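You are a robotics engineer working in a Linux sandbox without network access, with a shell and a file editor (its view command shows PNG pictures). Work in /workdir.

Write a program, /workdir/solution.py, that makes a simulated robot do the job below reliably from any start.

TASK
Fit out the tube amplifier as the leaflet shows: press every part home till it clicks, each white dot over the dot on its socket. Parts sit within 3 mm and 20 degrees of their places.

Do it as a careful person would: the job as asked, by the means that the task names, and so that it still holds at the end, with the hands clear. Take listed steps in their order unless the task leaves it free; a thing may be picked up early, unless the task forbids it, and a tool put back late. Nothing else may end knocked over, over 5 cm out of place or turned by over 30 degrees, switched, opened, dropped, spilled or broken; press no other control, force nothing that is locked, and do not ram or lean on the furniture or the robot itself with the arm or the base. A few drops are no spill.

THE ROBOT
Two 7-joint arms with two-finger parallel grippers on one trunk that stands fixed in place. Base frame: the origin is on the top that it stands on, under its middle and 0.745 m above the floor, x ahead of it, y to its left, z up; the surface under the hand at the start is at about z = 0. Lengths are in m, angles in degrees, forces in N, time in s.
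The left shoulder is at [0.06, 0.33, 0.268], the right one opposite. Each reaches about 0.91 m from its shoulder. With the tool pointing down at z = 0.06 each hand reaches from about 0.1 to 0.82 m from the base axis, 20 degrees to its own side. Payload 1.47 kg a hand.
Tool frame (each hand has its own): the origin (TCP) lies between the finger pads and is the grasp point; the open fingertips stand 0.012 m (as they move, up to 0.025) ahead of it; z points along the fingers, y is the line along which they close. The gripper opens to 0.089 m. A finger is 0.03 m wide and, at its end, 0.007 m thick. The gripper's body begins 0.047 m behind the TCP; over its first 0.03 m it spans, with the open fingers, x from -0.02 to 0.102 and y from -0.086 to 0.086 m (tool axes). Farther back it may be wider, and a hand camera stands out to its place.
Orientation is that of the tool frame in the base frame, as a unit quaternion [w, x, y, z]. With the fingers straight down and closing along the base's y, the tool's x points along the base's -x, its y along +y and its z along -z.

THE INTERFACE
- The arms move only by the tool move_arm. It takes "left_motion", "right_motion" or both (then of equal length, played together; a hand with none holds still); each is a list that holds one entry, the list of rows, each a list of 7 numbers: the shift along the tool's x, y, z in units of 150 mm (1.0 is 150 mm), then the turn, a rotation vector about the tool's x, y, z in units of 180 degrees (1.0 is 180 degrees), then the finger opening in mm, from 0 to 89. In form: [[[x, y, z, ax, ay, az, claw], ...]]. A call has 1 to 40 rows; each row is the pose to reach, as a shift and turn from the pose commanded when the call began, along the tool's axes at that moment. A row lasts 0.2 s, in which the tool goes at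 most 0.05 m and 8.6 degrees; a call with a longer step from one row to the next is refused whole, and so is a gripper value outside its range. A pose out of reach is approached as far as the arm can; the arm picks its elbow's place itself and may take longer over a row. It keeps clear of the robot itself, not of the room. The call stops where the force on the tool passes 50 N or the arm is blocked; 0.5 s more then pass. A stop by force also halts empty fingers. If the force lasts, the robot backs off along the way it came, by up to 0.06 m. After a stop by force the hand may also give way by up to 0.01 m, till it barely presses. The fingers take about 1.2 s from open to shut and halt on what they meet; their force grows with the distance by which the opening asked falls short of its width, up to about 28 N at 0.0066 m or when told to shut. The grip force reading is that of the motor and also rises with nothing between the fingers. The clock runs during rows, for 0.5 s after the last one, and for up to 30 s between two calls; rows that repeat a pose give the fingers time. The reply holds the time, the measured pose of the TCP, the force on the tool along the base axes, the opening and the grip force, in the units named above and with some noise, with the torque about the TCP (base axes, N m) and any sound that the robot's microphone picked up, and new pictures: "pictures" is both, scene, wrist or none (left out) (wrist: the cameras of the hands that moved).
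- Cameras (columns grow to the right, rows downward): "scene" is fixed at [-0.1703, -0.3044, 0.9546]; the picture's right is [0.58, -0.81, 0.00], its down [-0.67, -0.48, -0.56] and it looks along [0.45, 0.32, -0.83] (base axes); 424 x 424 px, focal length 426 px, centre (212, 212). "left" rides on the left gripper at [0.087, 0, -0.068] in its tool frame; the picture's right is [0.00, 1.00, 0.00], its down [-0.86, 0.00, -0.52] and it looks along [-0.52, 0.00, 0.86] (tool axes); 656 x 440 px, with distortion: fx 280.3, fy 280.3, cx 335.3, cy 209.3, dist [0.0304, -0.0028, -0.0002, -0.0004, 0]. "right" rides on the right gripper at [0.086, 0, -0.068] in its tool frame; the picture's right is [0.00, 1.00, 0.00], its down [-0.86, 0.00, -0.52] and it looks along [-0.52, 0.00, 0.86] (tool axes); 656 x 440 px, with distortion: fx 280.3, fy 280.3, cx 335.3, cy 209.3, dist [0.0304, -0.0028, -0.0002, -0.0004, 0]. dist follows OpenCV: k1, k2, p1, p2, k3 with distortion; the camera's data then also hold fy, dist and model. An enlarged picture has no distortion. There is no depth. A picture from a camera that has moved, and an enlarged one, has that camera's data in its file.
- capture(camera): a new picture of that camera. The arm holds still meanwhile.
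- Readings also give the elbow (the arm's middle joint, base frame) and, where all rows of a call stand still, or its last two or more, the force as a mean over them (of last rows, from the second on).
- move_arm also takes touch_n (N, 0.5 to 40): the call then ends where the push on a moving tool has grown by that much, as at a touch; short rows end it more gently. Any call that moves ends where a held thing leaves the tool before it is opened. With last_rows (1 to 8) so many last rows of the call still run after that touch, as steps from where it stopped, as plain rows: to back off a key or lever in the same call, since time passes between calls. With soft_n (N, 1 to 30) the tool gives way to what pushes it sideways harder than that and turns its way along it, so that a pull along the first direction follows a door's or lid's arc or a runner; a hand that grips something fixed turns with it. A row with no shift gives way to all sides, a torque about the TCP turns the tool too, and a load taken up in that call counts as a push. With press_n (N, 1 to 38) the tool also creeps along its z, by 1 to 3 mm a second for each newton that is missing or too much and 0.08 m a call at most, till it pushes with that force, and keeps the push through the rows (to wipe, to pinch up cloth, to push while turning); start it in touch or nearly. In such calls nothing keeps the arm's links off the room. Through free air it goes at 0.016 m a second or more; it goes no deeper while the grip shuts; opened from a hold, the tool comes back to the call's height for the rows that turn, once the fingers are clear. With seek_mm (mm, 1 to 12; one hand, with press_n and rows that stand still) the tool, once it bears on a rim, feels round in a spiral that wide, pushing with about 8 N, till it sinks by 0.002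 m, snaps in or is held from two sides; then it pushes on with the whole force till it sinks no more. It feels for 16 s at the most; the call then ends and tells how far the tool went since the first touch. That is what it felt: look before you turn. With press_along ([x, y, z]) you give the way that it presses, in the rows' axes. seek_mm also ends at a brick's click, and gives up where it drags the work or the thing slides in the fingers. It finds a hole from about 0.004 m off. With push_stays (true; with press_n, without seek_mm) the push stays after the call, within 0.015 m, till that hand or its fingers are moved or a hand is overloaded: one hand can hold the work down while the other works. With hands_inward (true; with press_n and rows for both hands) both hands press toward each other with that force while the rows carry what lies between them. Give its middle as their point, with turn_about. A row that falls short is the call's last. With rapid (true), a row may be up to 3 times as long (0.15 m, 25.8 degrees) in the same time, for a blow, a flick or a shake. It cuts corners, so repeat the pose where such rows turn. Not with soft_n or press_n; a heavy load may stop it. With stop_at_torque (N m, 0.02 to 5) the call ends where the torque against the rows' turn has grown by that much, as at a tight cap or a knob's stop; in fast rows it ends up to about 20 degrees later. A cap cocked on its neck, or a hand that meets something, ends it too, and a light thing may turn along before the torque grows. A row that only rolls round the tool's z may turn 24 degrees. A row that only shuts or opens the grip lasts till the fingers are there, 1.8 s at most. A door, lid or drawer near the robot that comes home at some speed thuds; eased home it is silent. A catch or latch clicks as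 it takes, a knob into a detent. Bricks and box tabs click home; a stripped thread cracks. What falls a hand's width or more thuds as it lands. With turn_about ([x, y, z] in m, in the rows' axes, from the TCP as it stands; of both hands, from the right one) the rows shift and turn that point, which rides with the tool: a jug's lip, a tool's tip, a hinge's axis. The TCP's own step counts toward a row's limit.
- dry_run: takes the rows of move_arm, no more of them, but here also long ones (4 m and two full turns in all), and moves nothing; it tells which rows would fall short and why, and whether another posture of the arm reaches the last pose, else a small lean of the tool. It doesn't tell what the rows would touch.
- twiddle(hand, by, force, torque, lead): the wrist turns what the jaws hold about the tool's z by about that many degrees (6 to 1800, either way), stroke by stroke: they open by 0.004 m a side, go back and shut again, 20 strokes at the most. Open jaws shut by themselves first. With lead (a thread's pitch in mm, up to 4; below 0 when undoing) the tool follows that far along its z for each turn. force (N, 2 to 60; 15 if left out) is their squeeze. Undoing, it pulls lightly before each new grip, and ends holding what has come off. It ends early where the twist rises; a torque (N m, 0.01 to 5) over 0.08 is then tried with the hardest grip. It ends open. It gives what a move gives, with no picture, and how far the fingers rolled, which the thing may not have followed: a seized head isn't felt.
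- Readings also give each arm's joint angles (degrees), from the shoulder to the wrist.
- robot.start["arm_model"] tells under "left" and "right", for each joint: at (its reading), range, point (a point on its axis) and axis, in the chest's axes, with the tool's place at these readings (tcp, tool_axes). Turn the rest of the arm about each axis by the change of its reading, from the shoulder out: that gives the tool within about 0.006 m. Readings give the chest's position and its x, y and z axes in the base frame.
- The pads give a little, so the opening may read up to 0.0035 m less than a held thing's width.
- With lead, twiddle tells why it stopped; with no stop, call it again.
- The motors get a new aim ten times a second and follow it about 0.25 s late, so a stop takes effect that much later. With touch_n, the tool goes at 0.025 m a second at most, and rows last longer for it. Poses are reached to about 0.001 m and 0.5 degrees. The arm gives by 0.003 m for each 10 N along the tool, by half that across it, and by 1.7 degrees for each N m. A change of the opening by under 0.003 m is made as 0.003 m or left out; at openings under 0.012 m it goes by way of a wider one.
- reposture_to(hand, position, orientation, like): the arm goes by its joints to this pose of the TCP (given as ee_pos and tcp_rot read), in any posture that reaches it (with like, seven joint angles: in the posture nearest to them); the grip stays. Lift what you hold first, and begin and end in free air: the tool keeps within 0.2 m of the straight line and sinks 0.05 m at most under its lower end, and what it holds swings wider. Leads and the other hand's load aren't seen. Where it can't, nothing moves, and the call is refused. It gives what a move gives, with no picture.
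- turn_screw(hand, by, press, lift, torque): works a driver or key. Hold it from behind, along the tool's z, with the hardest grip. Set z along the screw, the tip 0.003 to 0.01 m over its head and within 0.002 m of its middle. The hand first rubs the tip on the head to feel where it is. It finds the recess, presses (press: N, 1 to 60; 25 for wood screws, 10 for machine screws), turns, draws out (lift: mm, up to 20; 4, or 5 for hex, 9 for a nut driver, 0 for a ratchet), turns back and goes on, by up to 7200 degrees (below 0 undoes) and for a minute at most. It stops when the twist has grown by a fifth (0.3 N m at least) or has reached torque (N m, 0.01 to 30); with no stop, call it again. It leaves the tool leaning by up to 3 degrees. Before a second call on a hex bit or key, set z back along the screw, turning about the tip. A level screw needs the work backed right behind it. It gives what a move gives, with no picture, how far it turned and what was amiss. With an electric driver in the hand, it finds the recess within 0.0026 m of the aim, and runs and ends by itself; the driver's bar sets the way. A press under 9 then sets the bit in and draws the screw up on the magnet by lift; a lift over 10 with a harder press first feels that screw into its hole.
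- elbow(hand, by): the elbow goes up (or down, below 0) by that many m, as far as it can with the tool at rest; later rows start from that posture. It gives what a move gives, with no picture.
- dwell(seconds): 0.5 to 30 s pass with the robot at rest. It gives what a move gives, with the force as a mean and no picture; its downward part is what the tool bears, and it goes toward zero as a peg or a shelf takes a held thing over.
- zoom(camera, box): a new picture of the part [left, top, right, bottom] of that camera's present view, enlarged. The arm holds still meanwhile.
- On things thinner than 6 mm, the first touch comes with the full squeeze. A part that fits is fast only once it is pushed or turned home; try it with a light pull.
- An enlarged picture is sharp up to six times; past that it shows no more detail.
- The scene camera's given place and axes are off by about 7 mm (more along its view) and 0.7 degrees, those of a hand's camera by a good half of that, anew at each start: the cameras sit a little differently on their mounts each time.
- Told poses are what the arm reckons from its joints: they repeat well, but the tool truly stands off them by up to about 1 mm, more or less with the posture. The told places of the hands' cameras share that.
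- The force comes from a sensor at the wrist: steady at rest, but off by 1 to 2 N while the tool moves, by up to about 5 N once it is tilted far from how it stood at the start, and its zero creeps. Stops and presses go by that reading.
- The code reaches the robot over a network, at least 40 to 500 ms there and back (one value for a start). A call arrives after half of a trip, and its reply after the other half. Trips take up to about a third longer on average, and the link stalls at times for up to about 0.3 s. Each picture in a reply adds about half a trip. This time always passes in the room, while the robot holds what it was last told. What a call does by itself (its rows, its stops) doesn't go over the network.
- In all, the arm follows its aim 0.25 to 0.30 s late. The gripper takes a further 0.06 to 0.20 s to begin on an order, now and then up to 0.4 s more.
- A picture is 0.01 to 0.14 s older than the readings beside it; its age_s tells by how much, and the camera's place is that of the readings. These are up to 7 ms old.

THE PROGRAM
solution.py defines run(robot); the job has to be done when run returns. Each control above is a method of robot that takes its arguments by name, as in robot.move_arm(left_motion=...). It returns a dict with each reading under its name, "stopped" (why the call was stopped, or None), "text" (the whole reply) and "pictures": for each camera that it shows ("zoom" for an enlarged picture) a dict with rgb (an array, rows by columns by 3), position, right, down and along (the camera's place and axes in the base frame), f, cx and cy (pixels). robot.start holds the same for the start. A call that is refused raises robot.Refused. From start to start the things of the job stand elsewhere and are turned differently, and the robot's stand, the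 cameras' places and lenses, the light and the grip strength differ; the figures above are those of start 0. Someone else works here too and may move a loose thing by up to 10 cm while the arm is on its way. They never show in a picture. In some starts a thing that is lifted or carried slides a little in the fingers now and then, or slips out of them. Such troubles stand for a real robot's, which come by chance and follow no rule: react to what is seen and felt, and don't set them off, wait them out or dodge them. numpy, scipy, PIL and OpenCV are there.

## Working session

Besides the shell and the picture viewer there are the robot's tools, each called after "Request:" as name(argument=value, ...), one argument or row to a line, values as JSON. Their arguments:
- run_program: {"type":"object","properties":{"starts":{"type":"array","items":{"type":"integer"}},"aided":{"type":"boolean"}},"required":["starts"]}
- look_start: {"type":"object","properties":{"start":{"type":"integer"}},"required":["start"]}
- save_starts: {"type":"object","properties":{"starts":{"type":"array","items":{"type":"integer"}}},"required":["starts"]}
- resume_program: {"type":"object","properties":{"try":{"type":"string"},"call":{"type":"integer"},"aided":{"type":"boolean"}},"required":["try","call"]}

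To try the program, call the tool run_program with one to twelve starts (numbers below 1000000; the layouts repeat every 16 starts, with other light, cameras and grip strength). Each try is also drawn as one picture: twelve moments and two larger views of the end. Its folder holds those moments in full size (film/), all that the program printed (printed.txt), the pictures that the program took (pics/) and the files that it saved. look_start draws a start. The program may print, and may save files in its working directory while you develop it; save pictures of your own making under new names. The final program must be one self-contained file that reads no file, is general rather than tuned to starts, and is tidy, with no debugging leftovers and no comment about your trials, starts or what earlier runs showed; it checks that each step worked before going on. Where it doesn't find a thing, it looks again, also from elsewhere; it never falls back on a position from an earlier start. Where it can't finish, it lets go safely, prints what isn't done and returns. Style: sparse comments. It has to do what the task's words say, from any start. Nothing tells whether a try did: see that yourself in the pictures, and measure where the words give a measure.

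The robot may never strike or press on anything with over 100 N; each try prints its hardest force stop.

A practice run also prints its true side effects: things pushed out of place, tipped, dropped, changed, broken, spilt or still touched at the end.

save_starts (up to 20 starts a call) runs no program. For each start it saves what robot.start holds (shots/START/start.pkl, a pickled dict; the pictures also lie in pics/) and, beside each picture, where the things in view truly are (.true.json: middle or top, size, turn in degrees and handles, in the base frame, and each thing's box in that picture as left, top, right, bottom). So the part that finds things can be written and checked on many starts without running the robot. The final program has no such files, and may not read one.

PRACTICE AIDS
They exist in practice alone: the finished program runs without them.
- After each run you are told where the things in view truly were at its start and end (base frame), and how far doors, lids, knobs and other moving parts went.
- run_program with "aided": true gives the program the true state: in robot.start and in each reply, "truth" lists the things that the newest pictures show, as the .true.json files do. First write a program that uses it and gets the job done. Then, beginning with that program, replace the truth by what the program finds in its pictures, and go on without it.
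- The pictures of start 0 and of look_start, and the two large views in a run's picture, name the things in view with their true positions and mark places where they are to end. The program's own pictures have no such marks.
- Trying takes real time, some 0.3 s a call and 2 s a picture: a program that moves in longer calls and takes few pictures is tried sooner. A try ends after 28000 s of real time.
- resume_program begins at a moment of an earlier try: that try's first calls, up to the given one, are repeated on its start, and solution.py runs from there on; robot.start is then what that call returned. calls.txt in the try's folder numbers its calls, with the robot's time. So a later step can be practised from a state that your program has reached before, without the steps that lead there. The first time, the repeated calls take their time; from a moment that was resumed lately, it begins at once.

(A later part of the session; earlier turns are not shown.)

```bash
cd /workdir && cat src/c_shapes.py src/d_sight.py
```

```text
# ---------------------------------------------------------------- shapes

ROOM, BOARD, RACK, DECK, COIL, SHEET, SOCKET, FINGER = range(8)


def lathe(profile, sides=32):
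    around = np.linspace(0, 2 * np.pi, sides, endpoint=False)
    return np.array([[r * np.cos(a), r * np.sin(a), s] for s, r in profile for a in around])


class Turned:
    """A round body made of convex pieces, each a list of (height over the foot, radius) in mm."""

    def __init__(self, label, *pieces, at=(0, 0)):
        self.label, self.at = label, np.array([*at, 0.0])
        pieces = [np.array(piece, float) / 1000 for piece in pieces]
        self.meshes = [lathe(piece) + self.at for piece in pieces]
        self.profile = np.vstack(pieces)
        self.length, self.radius = self.profile.max(0)
        self.corners = self.at + list(itertools.product(*[(-self.radius, self.radius)] * 2, self.profile[[0, -1], 0]))

    def radius_at(self, s):
        return np.interp(s, *self.profile.T)

    def distance(self, points):
        s, r = points[..., 2], np.hypot(points[..., 0] - self.at[0], points[..., 1] - self.at[1])
        radial, axial = r - self.radius_at(s), np.maximum(self.profile[0, 0] - s, s - self.length)
        return np.hypot(np.maximum(radial, 0), np.maximum(axial, 0)) + np.minimum(np.maximum(radial, axial), 0)


class Box:
    def __init__(self, label, middle, half, R=np.eye(3)):
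        self.label, self.pose, self.half = label, Pose(np.array(middle, float), R), np.array(half, float)
        self.corners = self.pose.apply(np.array(list(itertools.product((-1, 1), repeat=3))) * self.half)
        self.meshes = [self.corners]

    def distance(self, points):
        d = np.abs(self.pose.local(points)) - self.half
        return np.linalg.norm(np.maximum(d, 0), axis=-1) + np.minimum(d.max(-1), 0)


class Hull:
    def __init__(self, corners):
        self.label, self.corners = ROOM, np.array(corners, float)
        self.planes = np.unique(ConvexHull(self.corners).equations.round(6), axis=0)

    def distance(self, points):
        return (points @ self.planes[:, :3].T + self.planes[:, 3]).max(-1)


class Kind(Turned):
    """A sort of part. Gripped from above, the fingertips come down to `reach`; from the side, to one of `waists`.
    Its foot starts down from the height `hover`, reaches its socket at `rim` and ends at `home`.
    It finds the mouth from `play` away, slips in under a push of `probe`, and is pushed with up to `firm` while held."""

    def __init__(self, label, name, *pieces, reach, hover=0.08, rim=0.054, home=0.046, play=0.0016, probe=4.5,
                 firm=34, waists=(), dot=None):
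        super().__init__(label, *pieces)
        self.name, self.reach, self.waists, self.dot = name, reach, waists, dot
        self.hover, self.rim, self.home, self.play, self.probe, self.firm = hover, rim, home, play, probe, firm
        self.pins = self.meshes[0][:, 2].max() if len(pieces) > 1 else 0.0
        heights = np.linspace(0, self.length, 20)
        self.surface = lathe(zip(heights, self.radius_at(heights)), 16)


RECTIFIER = Kind(8, "rectifier tube", [(0, 9.3), (10, 9.3)], [(10, 15.5), (28, 15.5)],
                 [(28, 14), (60, 19), (65, 19.4), (70, 19), (89, 12.3)], [(89, 12.3), (100, 10.5), (106, 3.5)],
                 reach=0.057, waists=(0.024, 0.016, 0.034), dot=0.0217)
POWER = Kind(9, "power tube", [(0, 9.3), (10, 9.3)], [(10, 15.5), (30, 15.5)],
             [(30, 14.2), (83, 14.2), (89, 11.7), (93, 7.2), (95, 2)],
             reach=0.060, waists=(0.024, 0.016, 0.032, 0.048), dot=0.023)
CAPACITOR = Kind(10, "capacitor", [(0, 9.3), (10, 9.3)], [(10, 15.5), (22, 16), (69.5, 16), (71, 14.5)],
                 reach=0.050, probe=10, waists=(0.028, 0.020, 0.012, 0.036), dot=0.0155)
SMALL = Kind(11, "small tube", [(0, 6.7), (8.5, 6.7)], [(8.5, 9.3), (10, 10.4), (45.5, 10.4), (53, 5.5), (57, 1)],
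             reach=0.031, home=0.0485, play=0.00095, waists=(0.012, 0.007, 0.017))
SHIELD = Kind(12, "shield", [(0, 14), (62, 14), (64, 12)], reach=0.040, hover=0.125, rim=0.056, home=0.0455,
              play=0.00065, probe=3, firm=5, waists=(0.020, 0.012, 0.004, 0.028))
KNOB = Kind(13, "knob", [(0, 12.3), (14, 12.3), (17, 10.5)], reach=0.003, rim=0.0585, home=0.0485, play=0.0007)
JEWEL = Kind(14, "pilot jewel", [(0, 9.5), (10, 9.5), (15, 7.3), (18, 4)], reach=0.003, rim=0.057, home=0.0485,
             play=0.00095)
KINDS = [RECTIFIER, POWER, CAPACITOR, SMALL, SHIELD, KNOB, JEWEL]

OCTAL = [(x, 0.008) for x in (0, 0.056, -0.056, 0.108, -0.108)] + [(0.110, -0.044), (-0.110, -0.044)]
NOVAL = [(x, -0.040) for x in (0, 0.055, -0.055)]
SHAFTS = [(x, -0.082) for x in (0, 0.055, -0.055)]
LAMP = [(0.110, -0.085)]

CHASSIS = ([Box(DECK, [0, 0, 0.021], [0.135, 0.105, 0.021])]
           + [Turned(SOCKET, [(42, 17), (54, 17)], at=at) for at in OCTAL]
           + [Turned(SOCKET, [(42, 11.3), (54, 11.3)], at=at) for at in NOVAL]
           + [Turned(SOCKET, [(42, 6.4), (45, 6.4)], [(45, 3), (58, 3)], at=at) for at in SHAFTS]
           + [Turned(SOCKET, [(42, 9), (45, 9)], [(45, 5), (54, 5)], at=at) for at in LAMP]
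           + [Box(COIL, [x, 0.072, 0.042 + high], [wide, 0.028, high])
              for x, wide, high in ((-0.091, 0.031, 0.029), (0, 0.038, 0.038), (0.091, 0.031, 0.029))])
PLANK = Box(BOARD, [0, 0, 0.005], [0.135, 0.14, 0.005])
TUBE_BOARD = [PLANK, Box(RACK, [0, 0.085, 0.016], [0.124, 0.023, 0.006]), Box(RACK, [0, 0, 0.016], [0.11, 0.023, 0.006])]
SMALL_BOARD = [PLANK, Box(RACK, [0, 0.085, 0.016], [0.105, 0.018, 0.006])]
PEDESTAL = [Turned(ROOM, [(0, 63), (11, 63), (12, 50), (130, 50), (150, 63), (600, 63)])]
MAST = [Turned(ROOM, [(0, 45), (30, 45)]), Box(ROOM, [-0.054, 0, 0.08], [0.066, 0.03, 0.08]),
        Box(ROOM, [-0.058, 0, 0.35], [0.033, 0.025, 0.35])]
LEAN = turn(X, -28)
LEAFLET = [Box(SHEET, np.array([0, -0.0965, 0]) + LEAN @ [0, 0.001, 0.15], [0.21, 0.001, 0.15], LEAN)]
LEAFLET.append(Hull([*LEAFLET[0].corners, [-0.21, 0.0965, 0], [0.21, 0.0965, 0]]))
LEAFLET_FOOT = [Box(SHEET, [0, -0.0765, 0], [0.215, 0.02, 0.002])]


def fingertip(opening):
    """How far the fingertips stand ahead of the TCP; they swing on links."""
    return np.sqrt(0.055 ** 2 - (opening / 2 - 0.009) ** 2) - 0.030


def gripper(opening):
    """Eight-cornered pieces in the tool frame: four for each finger, then body, wrist, plug and camera."""
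    def link(half, *corners):
        return np.array([[x, y, z] for x in (-half, half) for y, z in corners])

    def block(*faces):
        return np.array([[x, y, z] for z, back, front, half in faces for x in (back, front) for y in (-half, half)])

    h, t = opening / 2, fingertip(opening)
    knuckle = (0.035, -0.091) + np.array([[1.05, 0.42], [-0.42, 1.05]]) @ (h - 0.009, t + 0.030)
    finger = [link(0.015, (h, t), (h + 0.007, t), (h, t - 0.039), (h + 0.007, t - 0.039)),
              link(0.008, (h + 0.007, t - 0.008), (h + 0.0135, t - 0.008), (h + 0.007, t - 0.039), (h + 0.0135, t - 0.039)),
              link(0.014, (h + 0.003, t - 0.039), (h + 0.014, t - 0.039), (h + 0.003, t - 0.052), (h + 0.031, t - 0.052)),
              link(0.012, (h + 0.003, t - 0.052), knuckle, (0.014, -0.076), (0.047, -0.098))]
    return finger + [piece * [1, -1, 1] for piece in finger] + [
        block((-0.047, -0.022, 0.022, 0.036), (-0.1, -0.037, 0.037, 0.052)),
        block((-0.1, -0.037, 0.037, 0.052), (-0.27, -0.048, 0.048, 0.048)),
        block((-0.08, -0.056, -0.03, 0.014), (-0.12, -0.056, -0.03, 0.014)),
        block((-0.056, 0.06, 0.102, 0.023), (-0.105, 0.06, 0.102, 0.023))]


def along(foot, axis):
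    axis = unit(axis)
    return Pose(np.asarray(foot, float), frame(axis, X if abs(axis[0]) < 0.8 else Y))


def outline(meshes, pose, view, spacing=3.0):
    """Points on the silhouette of a union of convex meshes, in its own frame, with outward picture normals."""
    hulls = []
    for mesh in meshes:
        pixels = view.project(pose.apply(mesh))
        order = cv2.convexHull(pixels.astype(np.float32), clockwise=False, returnPoints=False).ravel()
        hulls.append((mesh[order], pixels[order]))
    points, normals = [], []
    for i, (corners, pixels) in enumerate(hulls):
        edges = np.roll(pixels, -1, 0) - pixels
        lengths = np.linalg.norm(edges, axis=1) + 1e-9
        ends = np.cumsum(lengths)
        marks = np.arange(spacing / 2, ends[-1], max(spacing, ends[-1] / 150))
        k = np.searchsorted(ends, marks)
        t = 1 - (ends[k] - marks) / lengths[k]
        at = pixels[k] + t[:, None] * edges[k]
        free = view.inside(at, 2)
        for j, (_, other) in enumerate(hulls):
            if j != i:
                side = np.roll(other, -1, 0) - other
                side = side / (np.linalg.norm(side, axis=1, keepdims=True) + 1e-9)
                d = at[:, None] - other
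                free &= (d[..., 0] * side[:, 1] - d[..., 1] * side[:, 0]).max(1) > 1.0
        points.append((corners[k] + t[:, None] * (np.roll(corners, -1, 0) - corners)[k])[free])
        normals.append((edges[k, ::-1] * [1, -1] / lengths[k, None])[free])
    return np.vstack(points), np.vstack(normals)


def sample(image, pixels):
    flat = pixels.reshape(-1, 2).astype(np.float32)
    pad = -len(flat) % 256
    grid = np.vstack([flat, np.zeros((pad + 256, 2), np.float32)]).reshape(-1, 256, 2)
    values = cv2.remap(image, grid, None, cv2.INTER_LINEAR, borderMode=cv2.BORDER_REPLICATE)
    return values.reshape((-1,) + image.shape[2:])[:len(flat)].reshape(pixels.shape[:-1] + image.shape[2:])


# ---------------------------------------------------------------- sight

class Net:
    """A small U-Net. For every second pixel it gives the odds of each label, the way to the middle of the part
    that shows there, and how far up that part it is (-1 at the foot, 1 at the top)."""

    def __init__(self):
        data, self.layers = lzma.decompress(base64.b85decode("".join(WEIGHTS.split()))), []
        while data:
            taps, fed, made = data[:3]
            numbers = np.frombuffer(data, np.float32, 1 + made, 3)
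            weights = np.frombuffer(data, np.int8, taps * fed * made, 3 + numbers.nbytes)
            self.layers.append((weights.reshape(taps, fed, made).astype(np.float32) * numbers[0], numbers[1:]))
            data = data[3 + numbers.nbytes + weights.nbytes:]

    @staticmethod
    def convolve(x, layer):
        (weights, bias), (high, wide, deep) = layer, x.shape
        if len(weights) == 1:
            return (x.reshape(-1, deep) @ weights[0] + bias).reshape(high, wide, -1)
        flat = np.pad(x, ((1, 2), (1, 1), (0, 0))).reshape(-1, deep)
        y = np.tile(bias, (high * (wide + 2), 1))
        for first in range(0, len(y), 512):
            block = y[first:first + 512]
            for tap, w in enumerate(weights):
                at = first + tap // 3 * (wide + 2) + tap % 3
                block += flat[at:at + len(block)] @ w
        return y.reshape(high, wide + 2, -1)[:, :wide]

    def __call__(self, rgb):
        high, wide = rgb.shape[:2]
        x = np.pad(np.sqrt(rgb.astype(np.float32)) / 4 - np.float32(2.6),
                   ((0, -high % 32), (0, -wide % 32), (0, 0)), "reflect")
        layers, skips = iter(self.layers), []
        for depth in (1, 1, 2, 1, 1):
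            h, w = x.shape[0] // 2, x.shape[1] // 2
            x = x.reshape(h, 2, w, 2, -1).transpose(0, 2, 1, 3, 4).reshape(h, w, -1)
            x = np.maximum(self.convolve(x, next(layers)), 0)
            for _ in range(depth):
                x = np.maximum(x + self.convolve(x, next(layers)), 0)
            skips.append(x)
        for skip in skips[-2::-1]:
            x = np.maximum(skip + self.convolve(x, next(layers)).repeat(2, 0).repeat(2, 1), 0)
            x = np.maximum(x + self.convolve(x, next(layers)), 0)
        out = self.convolve(x, next(layers))[:high // 2, :wide // 2]
        odds = np.exp(np.maximum(out[..., :-3] - out[..., :-3].max(-1, keepdims=True), -30))
        return odds / odds.sum(-1, keepdims=True), 16 * out[..., -3:-1], np.clip(out[..., -1], -1, 1)


@dataclass(eq=False)
class Spot:
    """A part as it shows in one picture."""
    view: View
    odds: np.ndarray
    middle: np.ndarray
    worth: float


@functools.lru_cache(None)
def network():
    return Net()


def study(view):
    """Label the picture and gather the pixels that point to the same middle into spots."""
    odds, ways, heights = network()(view.rgb)
    view.odds, view.spots = np.round(255 * np.dstack([odds, heights / 2 + 0.5])).astype(np.uint8), []
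    rows, columns = np.nonzero(odds[..., FINGER + 1:].sum(-1) > 0.6)
    pixels = 2 * np.c_[columns, rows] + 0.5
    middles = np.clip(pixels + ways[rows, columns], 0, view.size - 1)
    cells, votes = tuple((middles[:, ::-1] // 2).astype(int).T), np.zeros(odds.shape[:2], np.float32)
    np.add.at(votes, cells, 1)
    groups = cv2.connectedComponents(np.uint8(cv2.GaussianBlur(votes, (0, 0), 1.5) > 0.9))[1][cells]
    for group in np.unique(groups[groups > 0]):
        mine = groups == group
        worth = min(1.0, mine.sum() / 50) * (1 if view.inside(pixels[mine], 3).all() else 0.4)
        view.spots.append(Spot(view, odds[rows[mine], columns[mine], FINGER + 1:].mean(0), middles[mine].mean(0), worth))
    return view


def odds_at(view, pixels):
    return sample(view.odds, (pixels - 0.5) / 2) / np.float32(255)


@dataclass(eq=False)
class Thing:
    """Shapes at a pose. Fixtures only slide and turn on the table; a part may lie any way."""
    shapes: list
    pose: Pose
    keyed: bool = False  # its x is known to point at its dot
    pinched: bool = False  # it sits between the pads, about as the pose in the tool frame says
    matched: int = 0
    seen: int = 0

    @property
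    def kind(self):
        return self.shapes[0] if isinstance(self.shapes[0], Kind) else None

    @property
    def middle(self):
        return self.pose.apply(Z * self.kind.length / 2) if self.kind else self.pose.p

    @property
    def ends(self):
        return self.pose.apply([[0, 0, 0], [0, 0, self.kind.length]])

    @property
    def support(self):
        return self.matched / (self.seen + 1)

    @property
    def merit(self):
        return self.matched * self.support ** 2

    @property
    def tilt(self):
        return angle(self.pose.axis, Z)

    def distance(self, points):
        return np.min([shape.distance(self.pose.local(points)) for shape in self.shapes], 0)

    def freedom(self):
        """The shifts and turns about its middle that a fit may make, each scaled by how far it may be off."""
        if not self.kind:
            return np.eye(6)[:, [0, 1, 5]] * [0.005, 0.005, 0.03]
        if not self.pinched:
            return block_diag(0.005 * np.eye(3), 0.25 * self.pose.R[:, :2])
        turns = np.array([unit(cross(self.pose.axis, Y)) * 0.012, Y * 0.018])
        shifts = [self.pose.axis * 0.003, Y * 0.0002, turns[0] * 0.035]
        return np.block([[np.array(shifts), np.zeros((3, 3))], [np.cross(turns, self.middle - Z * 0.012), turns]]).T

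    def nudge(self, twist):
        R, middle = rodrigues(twist[3:]), self.middle
        self.pose = Pose(middle + twist[:3] + R @ (self.pose.p - middle), R @ self.pose.R)


def meeting(origins, directions):
    """The point nearest to all the given rays."""
    across = np.array([np.eye(3) - np.outer(unit(d), unit(d)) for d in directions])
    return np.linalg.solve(across.sum(0) + 1e-9 * np.eye(3), np.einsum("nij,nj->i", across, origins))


def find_parts(views):
    """Parts that show in at least two of the pictures."""
    spots = [spot for view in views for spot in view.spots]
    if not spots:
        return []
    eyes = np.array([spot.view.pose.p for spot in spots])
    rays = np.array([unit(spot.view.rays(spot.middle)) for spot in spots])
    odds = np.array([spot.odds for spot in spots])
    owner = np.array([views.index(spot.view) for spot in spots])
    worth = np.array([spot.worth for spot in spots])
    alike, guesses = odds @ odds.T > 0.15, []
    for i, j in zip(*np.nonzero(np.triu(alike) & (owner[:, None] != owner) & (rays @ rays.T < 0.99))):
        point = meeting(eyes[[i, j]], rays[[i, j]])
        miss = np.linalg.norm(np.cross(point - eyes, rays), axis=1)
        if max(miss[i], miss[j]) < 0.01 and -0.005 < point[2] < 0.125:
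            guesses.append(worth * (alike[i] & alike[j]) * np.clip(1 - (miss / 0.016) ** 2, 0, None))
    parts, guesses = [], np.array(guesses).reshape(-1, len(spots))
    while len(guesses) and guesses.sum(1).max() > 0.8:
        votes = guesses[guesses.sum(1).argmax()].copy()
        guesses[:, votes > 0] = 0
        group = [max(np.nonzero(owner == k)[0], key=votes.__getitem__) for k in set(owner[votes > 0])]
        if len(group) > 1:
            parts.append(part_from([spots[i] for i in group], votes[group]))
    return parts


def likeness(kind, middles, axes, views):
    """How well a part at each of these places would explain the pictures; 1 for a perfect side view."""
    heights = np.linspace(0.05, 0.95, 10) * kind.length
    radii, total = kind.radius_at(heights), 0.0
    for view in views:
        toward = view.pose.p - middles
        facing = np.sum(toward * axes, 1, keepdims=True) / np.linalg.norm(toward, axis=-1, keepdims=True)
        aside = np.cross(axes, toward + 1e-6)
        aside /= np.linalg.norm(aside, axis=1, keepdims=True)
        front = np.cross(aside, axes)
        flank = [(s, r * (np.sqrt(1 - k * k) * front + k * aside)) for s, r in zip(heights, radii) for k in (-0.7, 0, 0.7)]
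        end = np.where(facing > 0, kind.length, 0), np.where(facing > 0, radii[-1], radii[0])
        face = [(end[0], 0.6 * end[1] * way) for way in (front, -front, aside, -aside)]
        up = np.array([s / kind.length + 0 * facing for s, _ in flank + face])
        pixels = view.project(middles + (up - 0.5) * kind.length * axes + np.array([out for _, out in flank + face]))
        area = np.array([np.sqrt(np.abs(1 - facing[:, 0] ** 2)) / 30] * 30
                        + [np.abs(facing[:, 0]) * kind.radius * 0.4 / kind.length] * 4)
        odds = odds_at(view, pixels)
        match = odds[..., FINGER + 1:-1].sum(-1) * 0.3 + odds[..., kind.label] * 0.7
        score = match * (1 - np.abs(odds[..., -1] - up[..., 0])) - odds[..., :DECK].sum(-1)
        total = total + np.sum(score * area * view.inside(pixels), 0)
    return total / len(views)


def part_from(spots, weights):
    """The kind and lie of part that best explains the spots."""
    views = [spots[i].view for i in np.argsort(-weights)[:5]]
    middle = meeting([spot.view.pose.p for spot in spots], [spot.view.rays(spot.middle) for spot in spots])
    kind = KINDS[int(np.argmax(weights @ [spot.odds for spot in spots]))]
    rise = np.linspace(-1, 1, 500)
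    axes = np.array([np.sqrt(1 - z * z) * level(137.508 * i) + z * Z for i, z in enumerate(rise)])
    axis = axes[likeness(kind, middle + 0 * axes, axes, views).argmax()]
    middles = middle + np.outer(np.linspace(-0.3, 0.3, 13) * kind.length, axis)
    middle = middles[likeness(kind, middles, axis + 0 * middles, views).argmax()]
    return Thing([kind], along(middle - axis * kind.length / 2, axis))


def sense(part, views):
    """How much better the part explains the pictures than it would the other way round."""
    this, other = likeness(part.kind, np.array([part.middle] * 2), np.outer([1, -1], part.pose.axis), views)
    return (this - other) * len(views)


def edges(thing, view, reach):
    """Outline points, their picture normals, how far off the labels change there, and how many points find no edge."""
    found, missed = [], 0
    steps = np.arange(-reach, reach + 0.5)
    for shape in thing.shapes:
        corners = view.pose.local(thing.pose.apply(shape.corners))
        if shape.label in (ROOM, COIL) or corners[:, 2].min() < 0.02:
            continue
        pixels = view.centre + view.f * corners[:, :2] / corners[:, 2:]
        if np.any(pixels.max(0) < 0) or np.any(pixels.min(0) > view.size):
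            continue
        points, normals = outline(shape.meshes, thing.pose, view)
        points = thing.pose.apply(points)
        odds = odds_at(view, view.project(points)[:, None] + steps[:, None] * normals[:, None])
        own, ground = odds[..., shape.label], odds[..., :FINGER if thing.kind else min(shape.label, COIL)].sum(-1)
        lead, plain = own - ground, own + ground > 0.6
        crossing = (lead[:, :-1] > 0) & (lead[:, 1:] <= 0) & plain[:, :-1] & plain[:, 1:]
        offs = np.where(crossing, steps[:-1] + lead[:, :-1] / np.maximum(-np.diff(lead), 1e-6), np.inf)
        off = offs[np.arange(len(offs)), np.abs(offs).argmin(1)]
        missed += np.sum(plain.all(1) & (np.abs(off) > 2.5))
        found.append(np.c_[points, normals, off][np.isfinite(off)])
    found = np.vstack(found + [np.zeros((0, 6))])
    return found[:, :3], found[:, 3:5], found[:, 5], missed


def fit(things, views, reaches=(8, 5, 3, 3), slack=None):
    """Move the things till their outlines lie on the labels' edges.

    With slack (shift, turn) each hand's camera may also move on its mount; those moves are returned."""
    hands = sorted({view.hand for view in views}) if slack else []
    trims, loose = {hand: Pose() for hand in hands}, np.repeat(slack or (0, 0), 3)
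    starts = np.cumsum([0] + [thing.freedom().shape[1] for thing in things] + [6] * len(hands))
    moved = np.zeros(starts[-1])
    for reach in reaches:
        H, g = np.eye(len(moved)), -moved
        for k, thing in enumerate(things):
            thing.matched = thing.seen = 0
            for view in views:
                points, normals, off, missed = edges(thing, view, reach)
                thing.matched += np.sum(np.abs(off) <= 2.5)
                thing.seen += np.sum(np.abs(off) <= 2.5) + missed
                c = view.pose.local(points)
                slope = view.f / c[:, 2:] * np.c_[normals, -np.sum(normals * c[:, :2], 1) / c[:, 2]]
                pull = slope @ view.pose.R.T
                J = np.c_[pull, np.cross(points - thing.middle, pull)] @ thing.freedom()
                at = np.arange(starts[k], starts[k + 1])
                if slack:
                    J = np.c_[J, -np.c_[slope, np.cross(c, slope)] * loose]
                    at = np.r_[at, starts[len(things) + hands.index(view.hand)] + np.arange(6)]
                weight = (0.5 if thing.kind else 0.2) / (1 + (off / (0.4 * reach)) ** 2)
                H[np.ix_(at, at)] += J.T @ (weight[:, None] * J)
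                g[at] += J.T @ (weight * off)
        step = np.linalg.solve(H, g)
        moved += step
        steps = np.split(step, starts[1:-1])
        for thing, mine in zip(things, steps):
            thing.nudge(thing.freedom() @ mine)
        for hand, mine in zip(hands, steps[len(things):]):
            change = Pose(mine[:3] * loose[:3], rodrigues(mine[3:] * loose[3:]))
            trims[hand] = trims[hand] @ change
            for view in views:
                view.pose = view.pose @ change if view.hand == hand else view.pose
    return trims


def locate(shapes, views, yaws, taken=()):
    """The pose at which a plan of the shapes best matches the labels, laid out on the table."""
    cell = 0.005
    grid = np.stack(np.meshgrid(np.arange(0, 0.8, cell), np.arange(-0.75, 0.85, cell), [0.0]), -1)[:, :, 0]
    free = np.ones(grid.shape[:2], bool)
    for thing in taken:
        free &= thing.shapes[0].distance(thing.pose.local(grid + Z * 0.005)) > 0
    labels = sorted({shape.label for shape in shapes} - {ROOM})
    maps = []
    for label in labels:
        height = np.median([shape.corners[:, 2].max() for shape in shapes if shape.label == label])
        total, count = np.zeros((2,) + grid.shape[:2], np.float32)
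        for view in views:
            pixels = view.project(grid + Z * height)
            seen = view.inside(pixels) & free
            odds = odds_at(view, pixels[seen])
            total[seen] += odds[:, label]
            count[seen] += odds[:, :FINGER].sum(1)
        maps.append(total / (count + 0.3))
    best = -np.inf, None
    for yaw in yaws:
        R, plan = turn(Z, yaw), np.zeros((97, 97), np.uint8)
        for shape in shapes:
            hull = cv2.convexHull((((np.vstack(shape.meshes) @ R.T)[:, :2] / cell + 48) * 16).astype(np.int32))
            cv2.fillConvexPoly(plan, hull, shape.label, shift=4)
        around = cv2.dilate(plan, np.ones((9, 9), np.uint8)) > 0
        score = sum(cv2.filter2D(odds, -1, np.float32((plan == label) - 0.5 * (around & (plan != label))),
                                 borderType=cv2.BORDER_CONSTANT) for label, odds in zip(labels, maps))
        _, most, _, (column, row) = cv2.minMaxLoc(score)
        if most > best[0]:
            best = most, Pose(grid[row, column], R)
    return best[1]


def best_of(things, views):
    fit(things, views, (14, 8, 5))
    return max(things, key=lambda thing: thing.merit)


def refind(held, views):
    """The part as it now sits in the fingers: much as it was taken, unless it has plainly swung or slid.

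    The views are trued up on it."""
    slides = [np.array([x, 0, z]) for x, z in itertools.product(np.arange(-0.024, 0.025, 0.004), repeat=2)]
    swung = [Pose(R=turn(Y, degrees)) @ held.pose for degrees in range(-60, 61, 6)]
    poses = [pose.shifted(slide) for pose in swung for slide in slides]
    feet, axes = np.array([(pose.p, pose.axis) for pose in poses]).swapaxes(0, 1)
    best = likeness(held.kind, feet + axes * held.kind.length / 2, axes, views).argmax()
    stayed, slid = replace(held, pinched=True), replace(held, pose=poses[best], pinched=False)
    fit([slid], views, (10, 8))
    slid.pinched = True
    for guess in stayed, slid:
        fit([guess], [copy.copy(view) for view in views], (8, 5, 3), slack=(0.0006, 0.0015))
    found = slid if slid.merit > 1.4 * stayed.merit + 10 else stayed
    fit([found], views, (5, 3, 3), slack=(0.0006, 0.0015))
    return found


def find_fixtures(views):
    """The chassis, the two boards and the leaflet."""
    found = [Thing(CHASSIS, locate(CHASSIS, views, range(0, 360, 5)))]
    for _ in range(2):
        plank = locate([PLANK], views, range(0, 90, 5), found)
        found.append(best_of([Thing(board, plank.rolled(90 * quarter))
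                              for board in (TUBE_BOARD, SMALL_BOARD) for quarter in range(4)], views))
    foot = locate(LEAFLET_FOOT, views, range(-130, -49, 4))
    found.append(best_of([Thing(LEAFLET, foot @ Pose(X * shift)) for shift in np.arange(-0.2, 0.21, 0.025)], views))
    return found


def find_dot(part, views):
    """The turn about the part's axis at which its white dot lies, and how clearly it shows.

    Glare comes in stripes and keeps its place while the part rolls; the dot is round and shows whenever it faces us."""
    bearings, marks = np.arange(0, 360, 3), []
    outward = np.array([level(bearing) for bearing in bearings])
    band = part.pose.apply(np.array([0.0155 * outward + Z * (part.kind.dot + 0.0008 * row) for row in range(-15, 16)]))
    for view in views:
        toward = view.pose.p - band[15]
        facing = np.sum(outward @ part.pose.R.T * toward, 1) / np.linalg.norm(toward, axis=1)
        white = cv2.blur(np.tile(sample(view.rgb, view.project(band)).min(-1), 3).astype(np.float32), (5, 5))
        around = [np.roll(white, step, (0, 1)) / 2 + np.roll(white, np.negative(step), (0, 1)) / 2
                  for step in ((7, 0), (5, 5), (0, 7), (-5, 5))]
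        mark = (white - np.max(around, 0))[9:22, len(bearings):-len(bearings)].max(0)
        marks.append(np.where(facing > 0.4, mark, np.nan))
    score = np.nan_to_num(np.fmin.reduce(marks))
    off = np.abs(wrap(bearings - bearings[score.argmax()]))
    weights = np.clip(score - 0.4 * score.max(), 0, None) * (off < 20)
    return heading(weights @ outward), score.max() - max(score[off > 25].max(), 0)


def settle(part, views):
    """Turn the part end for end if that suits the pictures better, and fit it finely."""
    if sense(part, views) < 0:
        part.pose = along(part.ends[1], -part.pose.axis)
    fit([part], views, (5, 3, 3))
```

```bash
cd /workdir && cat src/e_grips.py src/f_bench.py
```

```text
# ---------------------------------------------------------------- grips

CROWN, WAIST, SHIFT = "crown", "waist", "shift"


@functools.lru_cache(None)
def skin(millimetres):
    """Points all over the gripper at that opening, closest on the fingertips."""
    points = []
    for piece in gripper(min(millimetres / 1000, OPEN)):
        corners, spacing = piece.reshape(2, 2, 2, 3), 0.005 if piece[:, 2].max() > 0 else 0.011
        counts = [2 + int(np.linalg.norm(np.diff(corners, axis=k), axis=-1).max() / spacing) for k in range(3)]
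        grid = np.einsum("ia,jb,kc,abcd->ijkd", *[np.linspace([1, 0], [0, 1], n) for n in counts], corners)
        outer = np.ones(counts, bool)
        outer[1:-1, 1:-1, 1:-1] = False
        points.append(grid[outer])
    return np.vstack(points)


def body(opening, held=None):
    """Points on the gripper and on what it holds, in the tool frame."""
    points = skin(round(1000 * opening))
    return points if held is None else np.vstack([points, held.pose.apply(held.kind.surface)])


def gripper_at(tool, opening):
    return Thing([Hull(piece) for piece in gripper(opening)], tool)


class Clutter:
    """Things to keep clear of, with the table under them."""

    def __init__(self, things, table=0.0):
        self.table = table
        self.shapes = [(thing.pose, shape) for thing in things for shape in thing.shapes]
        corners = [pose.apply(shape.corners) for pose, shape in self.shapes]
        self.low, self.high = (np.reshape([end(c, 0) for c in corners], (-1, 3)) for end in (np.min, np.max))

    def distances(self, points, enough):
        least = np.minimum(points[:, 2] - self.table, enough)
        low, high = self.low - enough, self.high + enough
        for i in np.nonzero(np.all((low < points.max(0)) & (high > points.min(0)), 1))[0]:
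            near = np.nonzero(np.all((points > low[i]) & (points < high[i]), 1))[0]
            pose, shape = self.shapes[i]
            least[near] = np.minimum(least[near], shape.distance(pose.local(points[near])))
        return least

    def clearance(self, points, poses, enough=0.01):
        least = enough
        for pose in poses:
            least = min(least, self.distances(pose.apply(points), enough).min())
            if least < 0:
                break
        return least


def tightness(clearance, wanted=0.004):
    return np.inf if clearance < 0.0008 else 4 * max(0.0, 1 - clearance / wanted) ** 2


def cheapest(options, surcharge, limit=np.inf):
    """Of (cost, option) pairs, the one that is cheapest with its surcharge, which is only reckoned where it matters."""
    best, choice = limit, None
    for rank, (cost, option) in enumerate(sorted(options, key=lambda pair: pair[0])):
        if cost >= best or (choice and rank > 1000):
            break
        total = cost + surcharge(option)
        if total < best:
            best, choice = total, option
    return best, choice


@dataclass
class Grip:
    """A tool pose in the part's frame. CROWN serves to press it home, WAIST to hand it over, SHIFT to lay it elsewhere."""
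    cost: float
    use: str
    tool: Pose
    width: float
    opening: float

    def approach(self, part):
        tool = part @ self.tool
        return [tool.advanced(-back) for back in (0.003, 0.01, 0.02, 0.035, 0.06)]


def with_openings(cost, use, tool, width):
    return [Grip(cost + extra, use, tool, width, width + play)
            for play, extra in ((0.016, 0), (0.01, 0.3), (0.006, 1.2)) if width + play <= OPEN]


def crown_grips(kind, yaws):
    for (short, cost), yaw in itertools.product(((0, 0), (0.003, 0.7)), yaws):
        tip = kind.reach + short
        width = 2 * kind.radius_at(np.linspace(tip, tip + 0.036, 19)).max()
        yield from with_openings(cost, CROWN, Pose(Z * (tip + fingertip(width)), pointing_down(yaw)), width)


def ranked(choices):
    return {choice: 0.2 * rank for rank, choice in enumerate(choices)}


def side_grips(kind, use, waists, pitches, rolls, asides=(0,)):
    """Grips across the part, from its +x side. Pitches lean the hand toward its top, rolls round it; all carry costs.
    Asides set the part off the middle of the pads."""
    heights = np.arange(0.0005, kind.length, 0.001)
    radii = kind.radius_at(heights)
    bites = {0.009: 0, 0.006: 0.05, 0.004: 0.25, 0.0028: 0.7, 0.001: 0.9, -0.001: 1.1}
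    for waist, pitch, bite, aside in itertools.product(waists, pitches, bites, asides):
        cos, sin = level(pitch)[:2]
        across, deep = aside + cos * (heights - waist), bite + sin * (heights - waist)
        padded = (np.abs(across) < 0.015) & (deep > 0.002)
        width = 2 * radii[padded].max(initial=0)
        hold = np.sum(np.minimum(deep / 0.005, 1)[padded & (radii > width / 2 - 0.0015)])
        if hold < 3:
            continue
        cost = waists[waist] + pitches[pitch] + bites[bite] + 40 * abs(aside) + 6 / hold + 2 * (width < 1.5 * kind.radius)
        for roll, flip in itertools.product(rolls, (1, -1)):
            edge = sin * level(roll) - cos * Z
            R = frame(-cos * level(roll) - sin * Z, flip * edge)
            tool = Pose(Z * waist + aside * edge, R).advanced(bite - fingertip(width))
            yield from with_openings(cost + rolls[roll] + 0.6 * (use == WAIST and flip < 0), use, tool, width)


def end_grips(kind):
    """Grips from end to end, for a part with no room at its sides."""
    for roll, aside, bite, flip in itertools.product((0, 15, -15, 30, -30), (0, 0.005, -0.005, 0.009, -0.009),
                                                     (0.008, 0.005), (1, -1)):
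        R = frame(-level(roll), flip * level(roll + 90))
        tool = Pose(Z * kind.length / 2 + aside * R[:, 0], R).advanced(bite - fingertip(kind.length))
        yield from with_openings(3 + 0.02 * abs(roll) + 60 * abs(aside) + 0.004 / bite, SHIFT, tool, kind.length)


@functools.lru_cache(None)
def grips_for(kind):
    """All ways to take up a part whose +x side faces up, with the corners of the fingertips and each approach."""
    def leans(cost, *angles):
        return {sign * lean: cost * lean for lean in angles for sign in (1, -1)}

    grips = list(crown_grips(kind, range(0, 360, 15)))
    if not kind.waists:
        pitches = {pitch: 3 + np.clip(30 - pitch, 0, 30) / 10 for pitch in (-45, -25, 0, 12, 22, 30, 40, 60, 75, 90)}
        rolls = leans(0.001, 0, 12, 25, 45, 68, 90, 112, 135, 158, 180)
        grips += side_grips(kind, SHIFT, {0.008: 0}, pitches, rolls, (0, 0.004, -0.004, 0.009, -0.009))
    else:
        grips += side_grips(kind, WAIST, ranked(kind.waists), leans(0.015, 0, 12, 25), leans(0.02, 0, 7, 15, 25, 38))
        waists = {waist: 3 + 15 * abs(waist - kind.length / 2) for waist in np.linspace(-0.006, kind.length + 0.002, 8)}
        grips += side_grips(kind, SHIFT, waists, leans(0.015, 0, 20, 45), leans(0.02, 0, 10, 22))
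        grips += end_grips(kind)
    corners = np.array(list(itertools.product(np.linspace(-0.015, 0.015, 4), (-0.007, -1e-6, 1e-6, 0.007))))
    tips = np.array([g.tool.apply(np.c_[corners + np.sign(corners) * [0, g.opening / 2], [fingertip(g.width)] * 16])
                     for g in grips])
    return grips, tips, np.array([grip.tool.axis for grip in grips])


def grips_beside(kind, use, giver, width):
    """Grips that stay clear of the hand that holds the part; giver is that hand's pose in the part's frame."""
    other = Clutter([gripper_at(giver, width), gripper_at(giver, width + 0.016)], table=-1)
    for quarter in range(4):
        yaw = heading(giver.R[:, 1]) + 90 * quarter
        grips = crown_grips(kind, [yaw]) if use == CROWN else side_grips(kind, WAIST, ranked(kind.waists), {0: 0}, {yaw: 0})
        cost, grip = cheapest([(g.cost, g) for g in grips],
                              lambda g: tightness(other.clearance(body(g.opening), g.approach(Pose())), 0.007))
        if grip:
            yield cost + 0.5 * (quarter % 2), grip


def best_grip(part, others, reach, caution, limit):
    """The grip with the best hold that has room, can be handed on and is in reach. Turns the part's x upward."""
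    part.pose = part.pose.rolled(heading(part.pose.R[2]))
    grips, tips, ways = grips_for(part.kind)
    clutter, handovers = Clutter(others), {}
    ways = ways @ part.pose.R.T
    steep = np.nonzero(ways[:, 2] < -0.68)[0]
    tips, ways = part.pose.apply(tips[steep]), ways[steep]
    under, beside = (clutter.distances((tips - back * ways[:, None]).reshape(-1, 3), 0.005).reshape(-1, 16).min(1)
                     for back in (0, 0.003))
    options = [(grips[i].cost + tightness(room) / 2 + 0.7 * (1 + way[2]) + 0.2 * (gap < 0.002), grips[i])
               for i, gap, room, way in zip(steep, under, beside, ways) if gap > 0.0002]

    def surcharge(grip):
        cost = reach(grip)
        if cost < np.inf:
            room = clutter.clearance(body(grip.opening), grip.approach(part.pose), 0.004 * caution)
            cost += tightness(room, 0.004 * caution) * caution / 2
        if cost < np.inf and grip.use == WAIST:
            key = tuple(np.round([grip.tool.p[2], *grip.tool.R[2]], 3))
            if key not in handovers:
                handovers[key] = min([c for c, _ in grips_beside(part.kind, CROWN, grip.tool, grip.width)] + [np.inf])
            cost += handovers[key]
        return cost

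    return cheapest(options, surcharge, limit)


# ---------------------------------------------------------------- the bench

@dataclass(eq=False)
class Seat:
    kind: Kind
    at: tuple
    filled: bool = False
    pressed: bool = False
    clicked: bool = False
    tries: int = 0
    hand: Hand = None  # the hand that filled it
    grip: Grip = None  # and how that hand stood to the part


class Bench:
    """What is known of the table and the things on it."""

    def __init__(self, hands):
        self.stand = [Thing(PEDESTAL, Pose(hand.base)) for hand in hands] + [Thing(MAST, Pose())]
        self.fixtures, self.loose = [], []
        order = ((RECTIFIER, OCTAL[:1]), (POWER, OCTAL[1:5]), (CAPACITOR, OCTAL[5:]), (SMALL, NOVAL), (SHIELD, NOVAL),
                 (KNOB, SHAFTS), (JEWEL, LAMP))
        self.seats = [Seat(kind, at) for kind, places in order for at in places]

    @property
    def chassis(self):
        return self.fixtures[0]

    def home(self, seat):
        """The pose of a part that is pressed home; its x, the side of the dot, faces the front."""
        return self.chassis.pose @ Pose(np.array([*seat.at, seat.kind.home]), frame(Z, -Y))

    def fitted(self):
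        return [Thing([seat.kind], self.home(seat)) for seat in self.seats if seat.filled]

    def things(self):
        return self.stand + self.fixtures + self.fitted() + self.loose

    def vacant(self, kind):
        """The empty seats for that kind; a shield's only once its tube is in."""
        waiting = [seat.at for seat in self.seats if kind is SHIELD and seat.kind is SMALL and not seat.filled]
        return [seat for seat in self.seats if seat.kind is kind and not seat.filled and seat.at not in waiting]

    def unpressed(self):
        return [seat for seat in self.seats if seat.filled and not seat.pressed]

    def on_chassis(self, part):
        return bool(self.chassis.distance(part.middle * [1, 1, 0] + Z * 0.02) < 0 and part.middle[2] > 0.045)

    def parts_in(self, views):
        """The loose parts that the pictures bear out."""
        fitted, parts = self.fitted(), []
        found = [part for part in find_parts(views)
                 if not any(other.distance(part.middle) < 0.004 for other in fitted)]
        fit(found, views, (10, 8, 5))
        for part in found:
            settle(part, views)
            self.rest(part)
        for part in sorted(found, key=lambda part: -part.matched * part.support):
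            if (part.support > 0.5 and part.matched > 25 and -0.006 < self.gap_under(part) < 0.015
                    and all(other.distance(part.middle) > 0.003 for other in parts + fitted)):
                parts.append(part)
        return parts

    def gap_under(self, part):
        """How far the part seems to be above what could bear it. The pins of a standing tube go into a rack."""
        points = part.pose.apply(part.kind.surface)
        ground = np.zeros(len(points))
        for thing in self.fixtures[:3] + self.fitted():
            for shape in thing.shapes:
                heights = thing.pose.apply(shape.corners)[:, 2]
                over = shape.distance(thing.pose.local(points * [1, 1, 0] + Z * heights.mean())) < -0.0025
                ground[over] = np.maximum(ground[over], heights.max() - part.kind.pins * (shape.label == RACK and part.tilt < 1))
        return (points[:, 2] - ground).min()

    def rest(self, part):
        """A part that seems about upright, or about to touch down, is so, for it could not rest otherwise."""
        if part.tilt < (10 if part.kind.waists else 20):
            part.nudge(np.r_[0, 0, 0, swing(part.pose.axis, Z)])
        gap = self.gap_under(part)
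        if -0.009 < gap < 0.007:
            part.pose = part.pose.shifted(-Z * gap)

    def update(self, views, spot):
        """Take in close pictures of a spot: parts that came, went or moved."""
        fresh = self.parts_in(views)
        for old in list(self.loose):
            twin = next((part for part in fresh if old.distance(part.middle) < 0.003), None)
            near = np.linalg.norm((old.middle - spot)[:2])
            if twin and near > 0.15 and twin.kind is old.kind:
                fresh.remove(twin)
            elif twin or near < 0.01 or likeness(old.kind, old.middle[None], old.pose.axis[None], views)[0] < -0.3:
                self.loose.remove(old)
        self.loose += fresh

    def floors(self):
        """A test for footprints: the height of the table or board under one that is level and bare, else None."""
        clutter = Clutter(self.things(), table=-1)
        corners = np.vstack([thing.pose.apply(thing.shapes[0].corners) for thing in self.fixtures])
        surely_table = ConvexHull(corners[corners[:, 2] < 0.02, :2]).equations

        def floor(points):
            for height in (2 * PLANK.half[2], 0.0):
                above, below = (clutter.distances(points * [1, 1, 0] + Z * (height + d), 0.01) for d in (0.009, -0.002))
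                borne = below.max() < 0 if height else np.max(points[:, :2] @ surely_table[:, :2].T + surely_table[:, 2]) < 0
                if borne and above.min() > 0.008:
                    return height
            return None

        return floor
```

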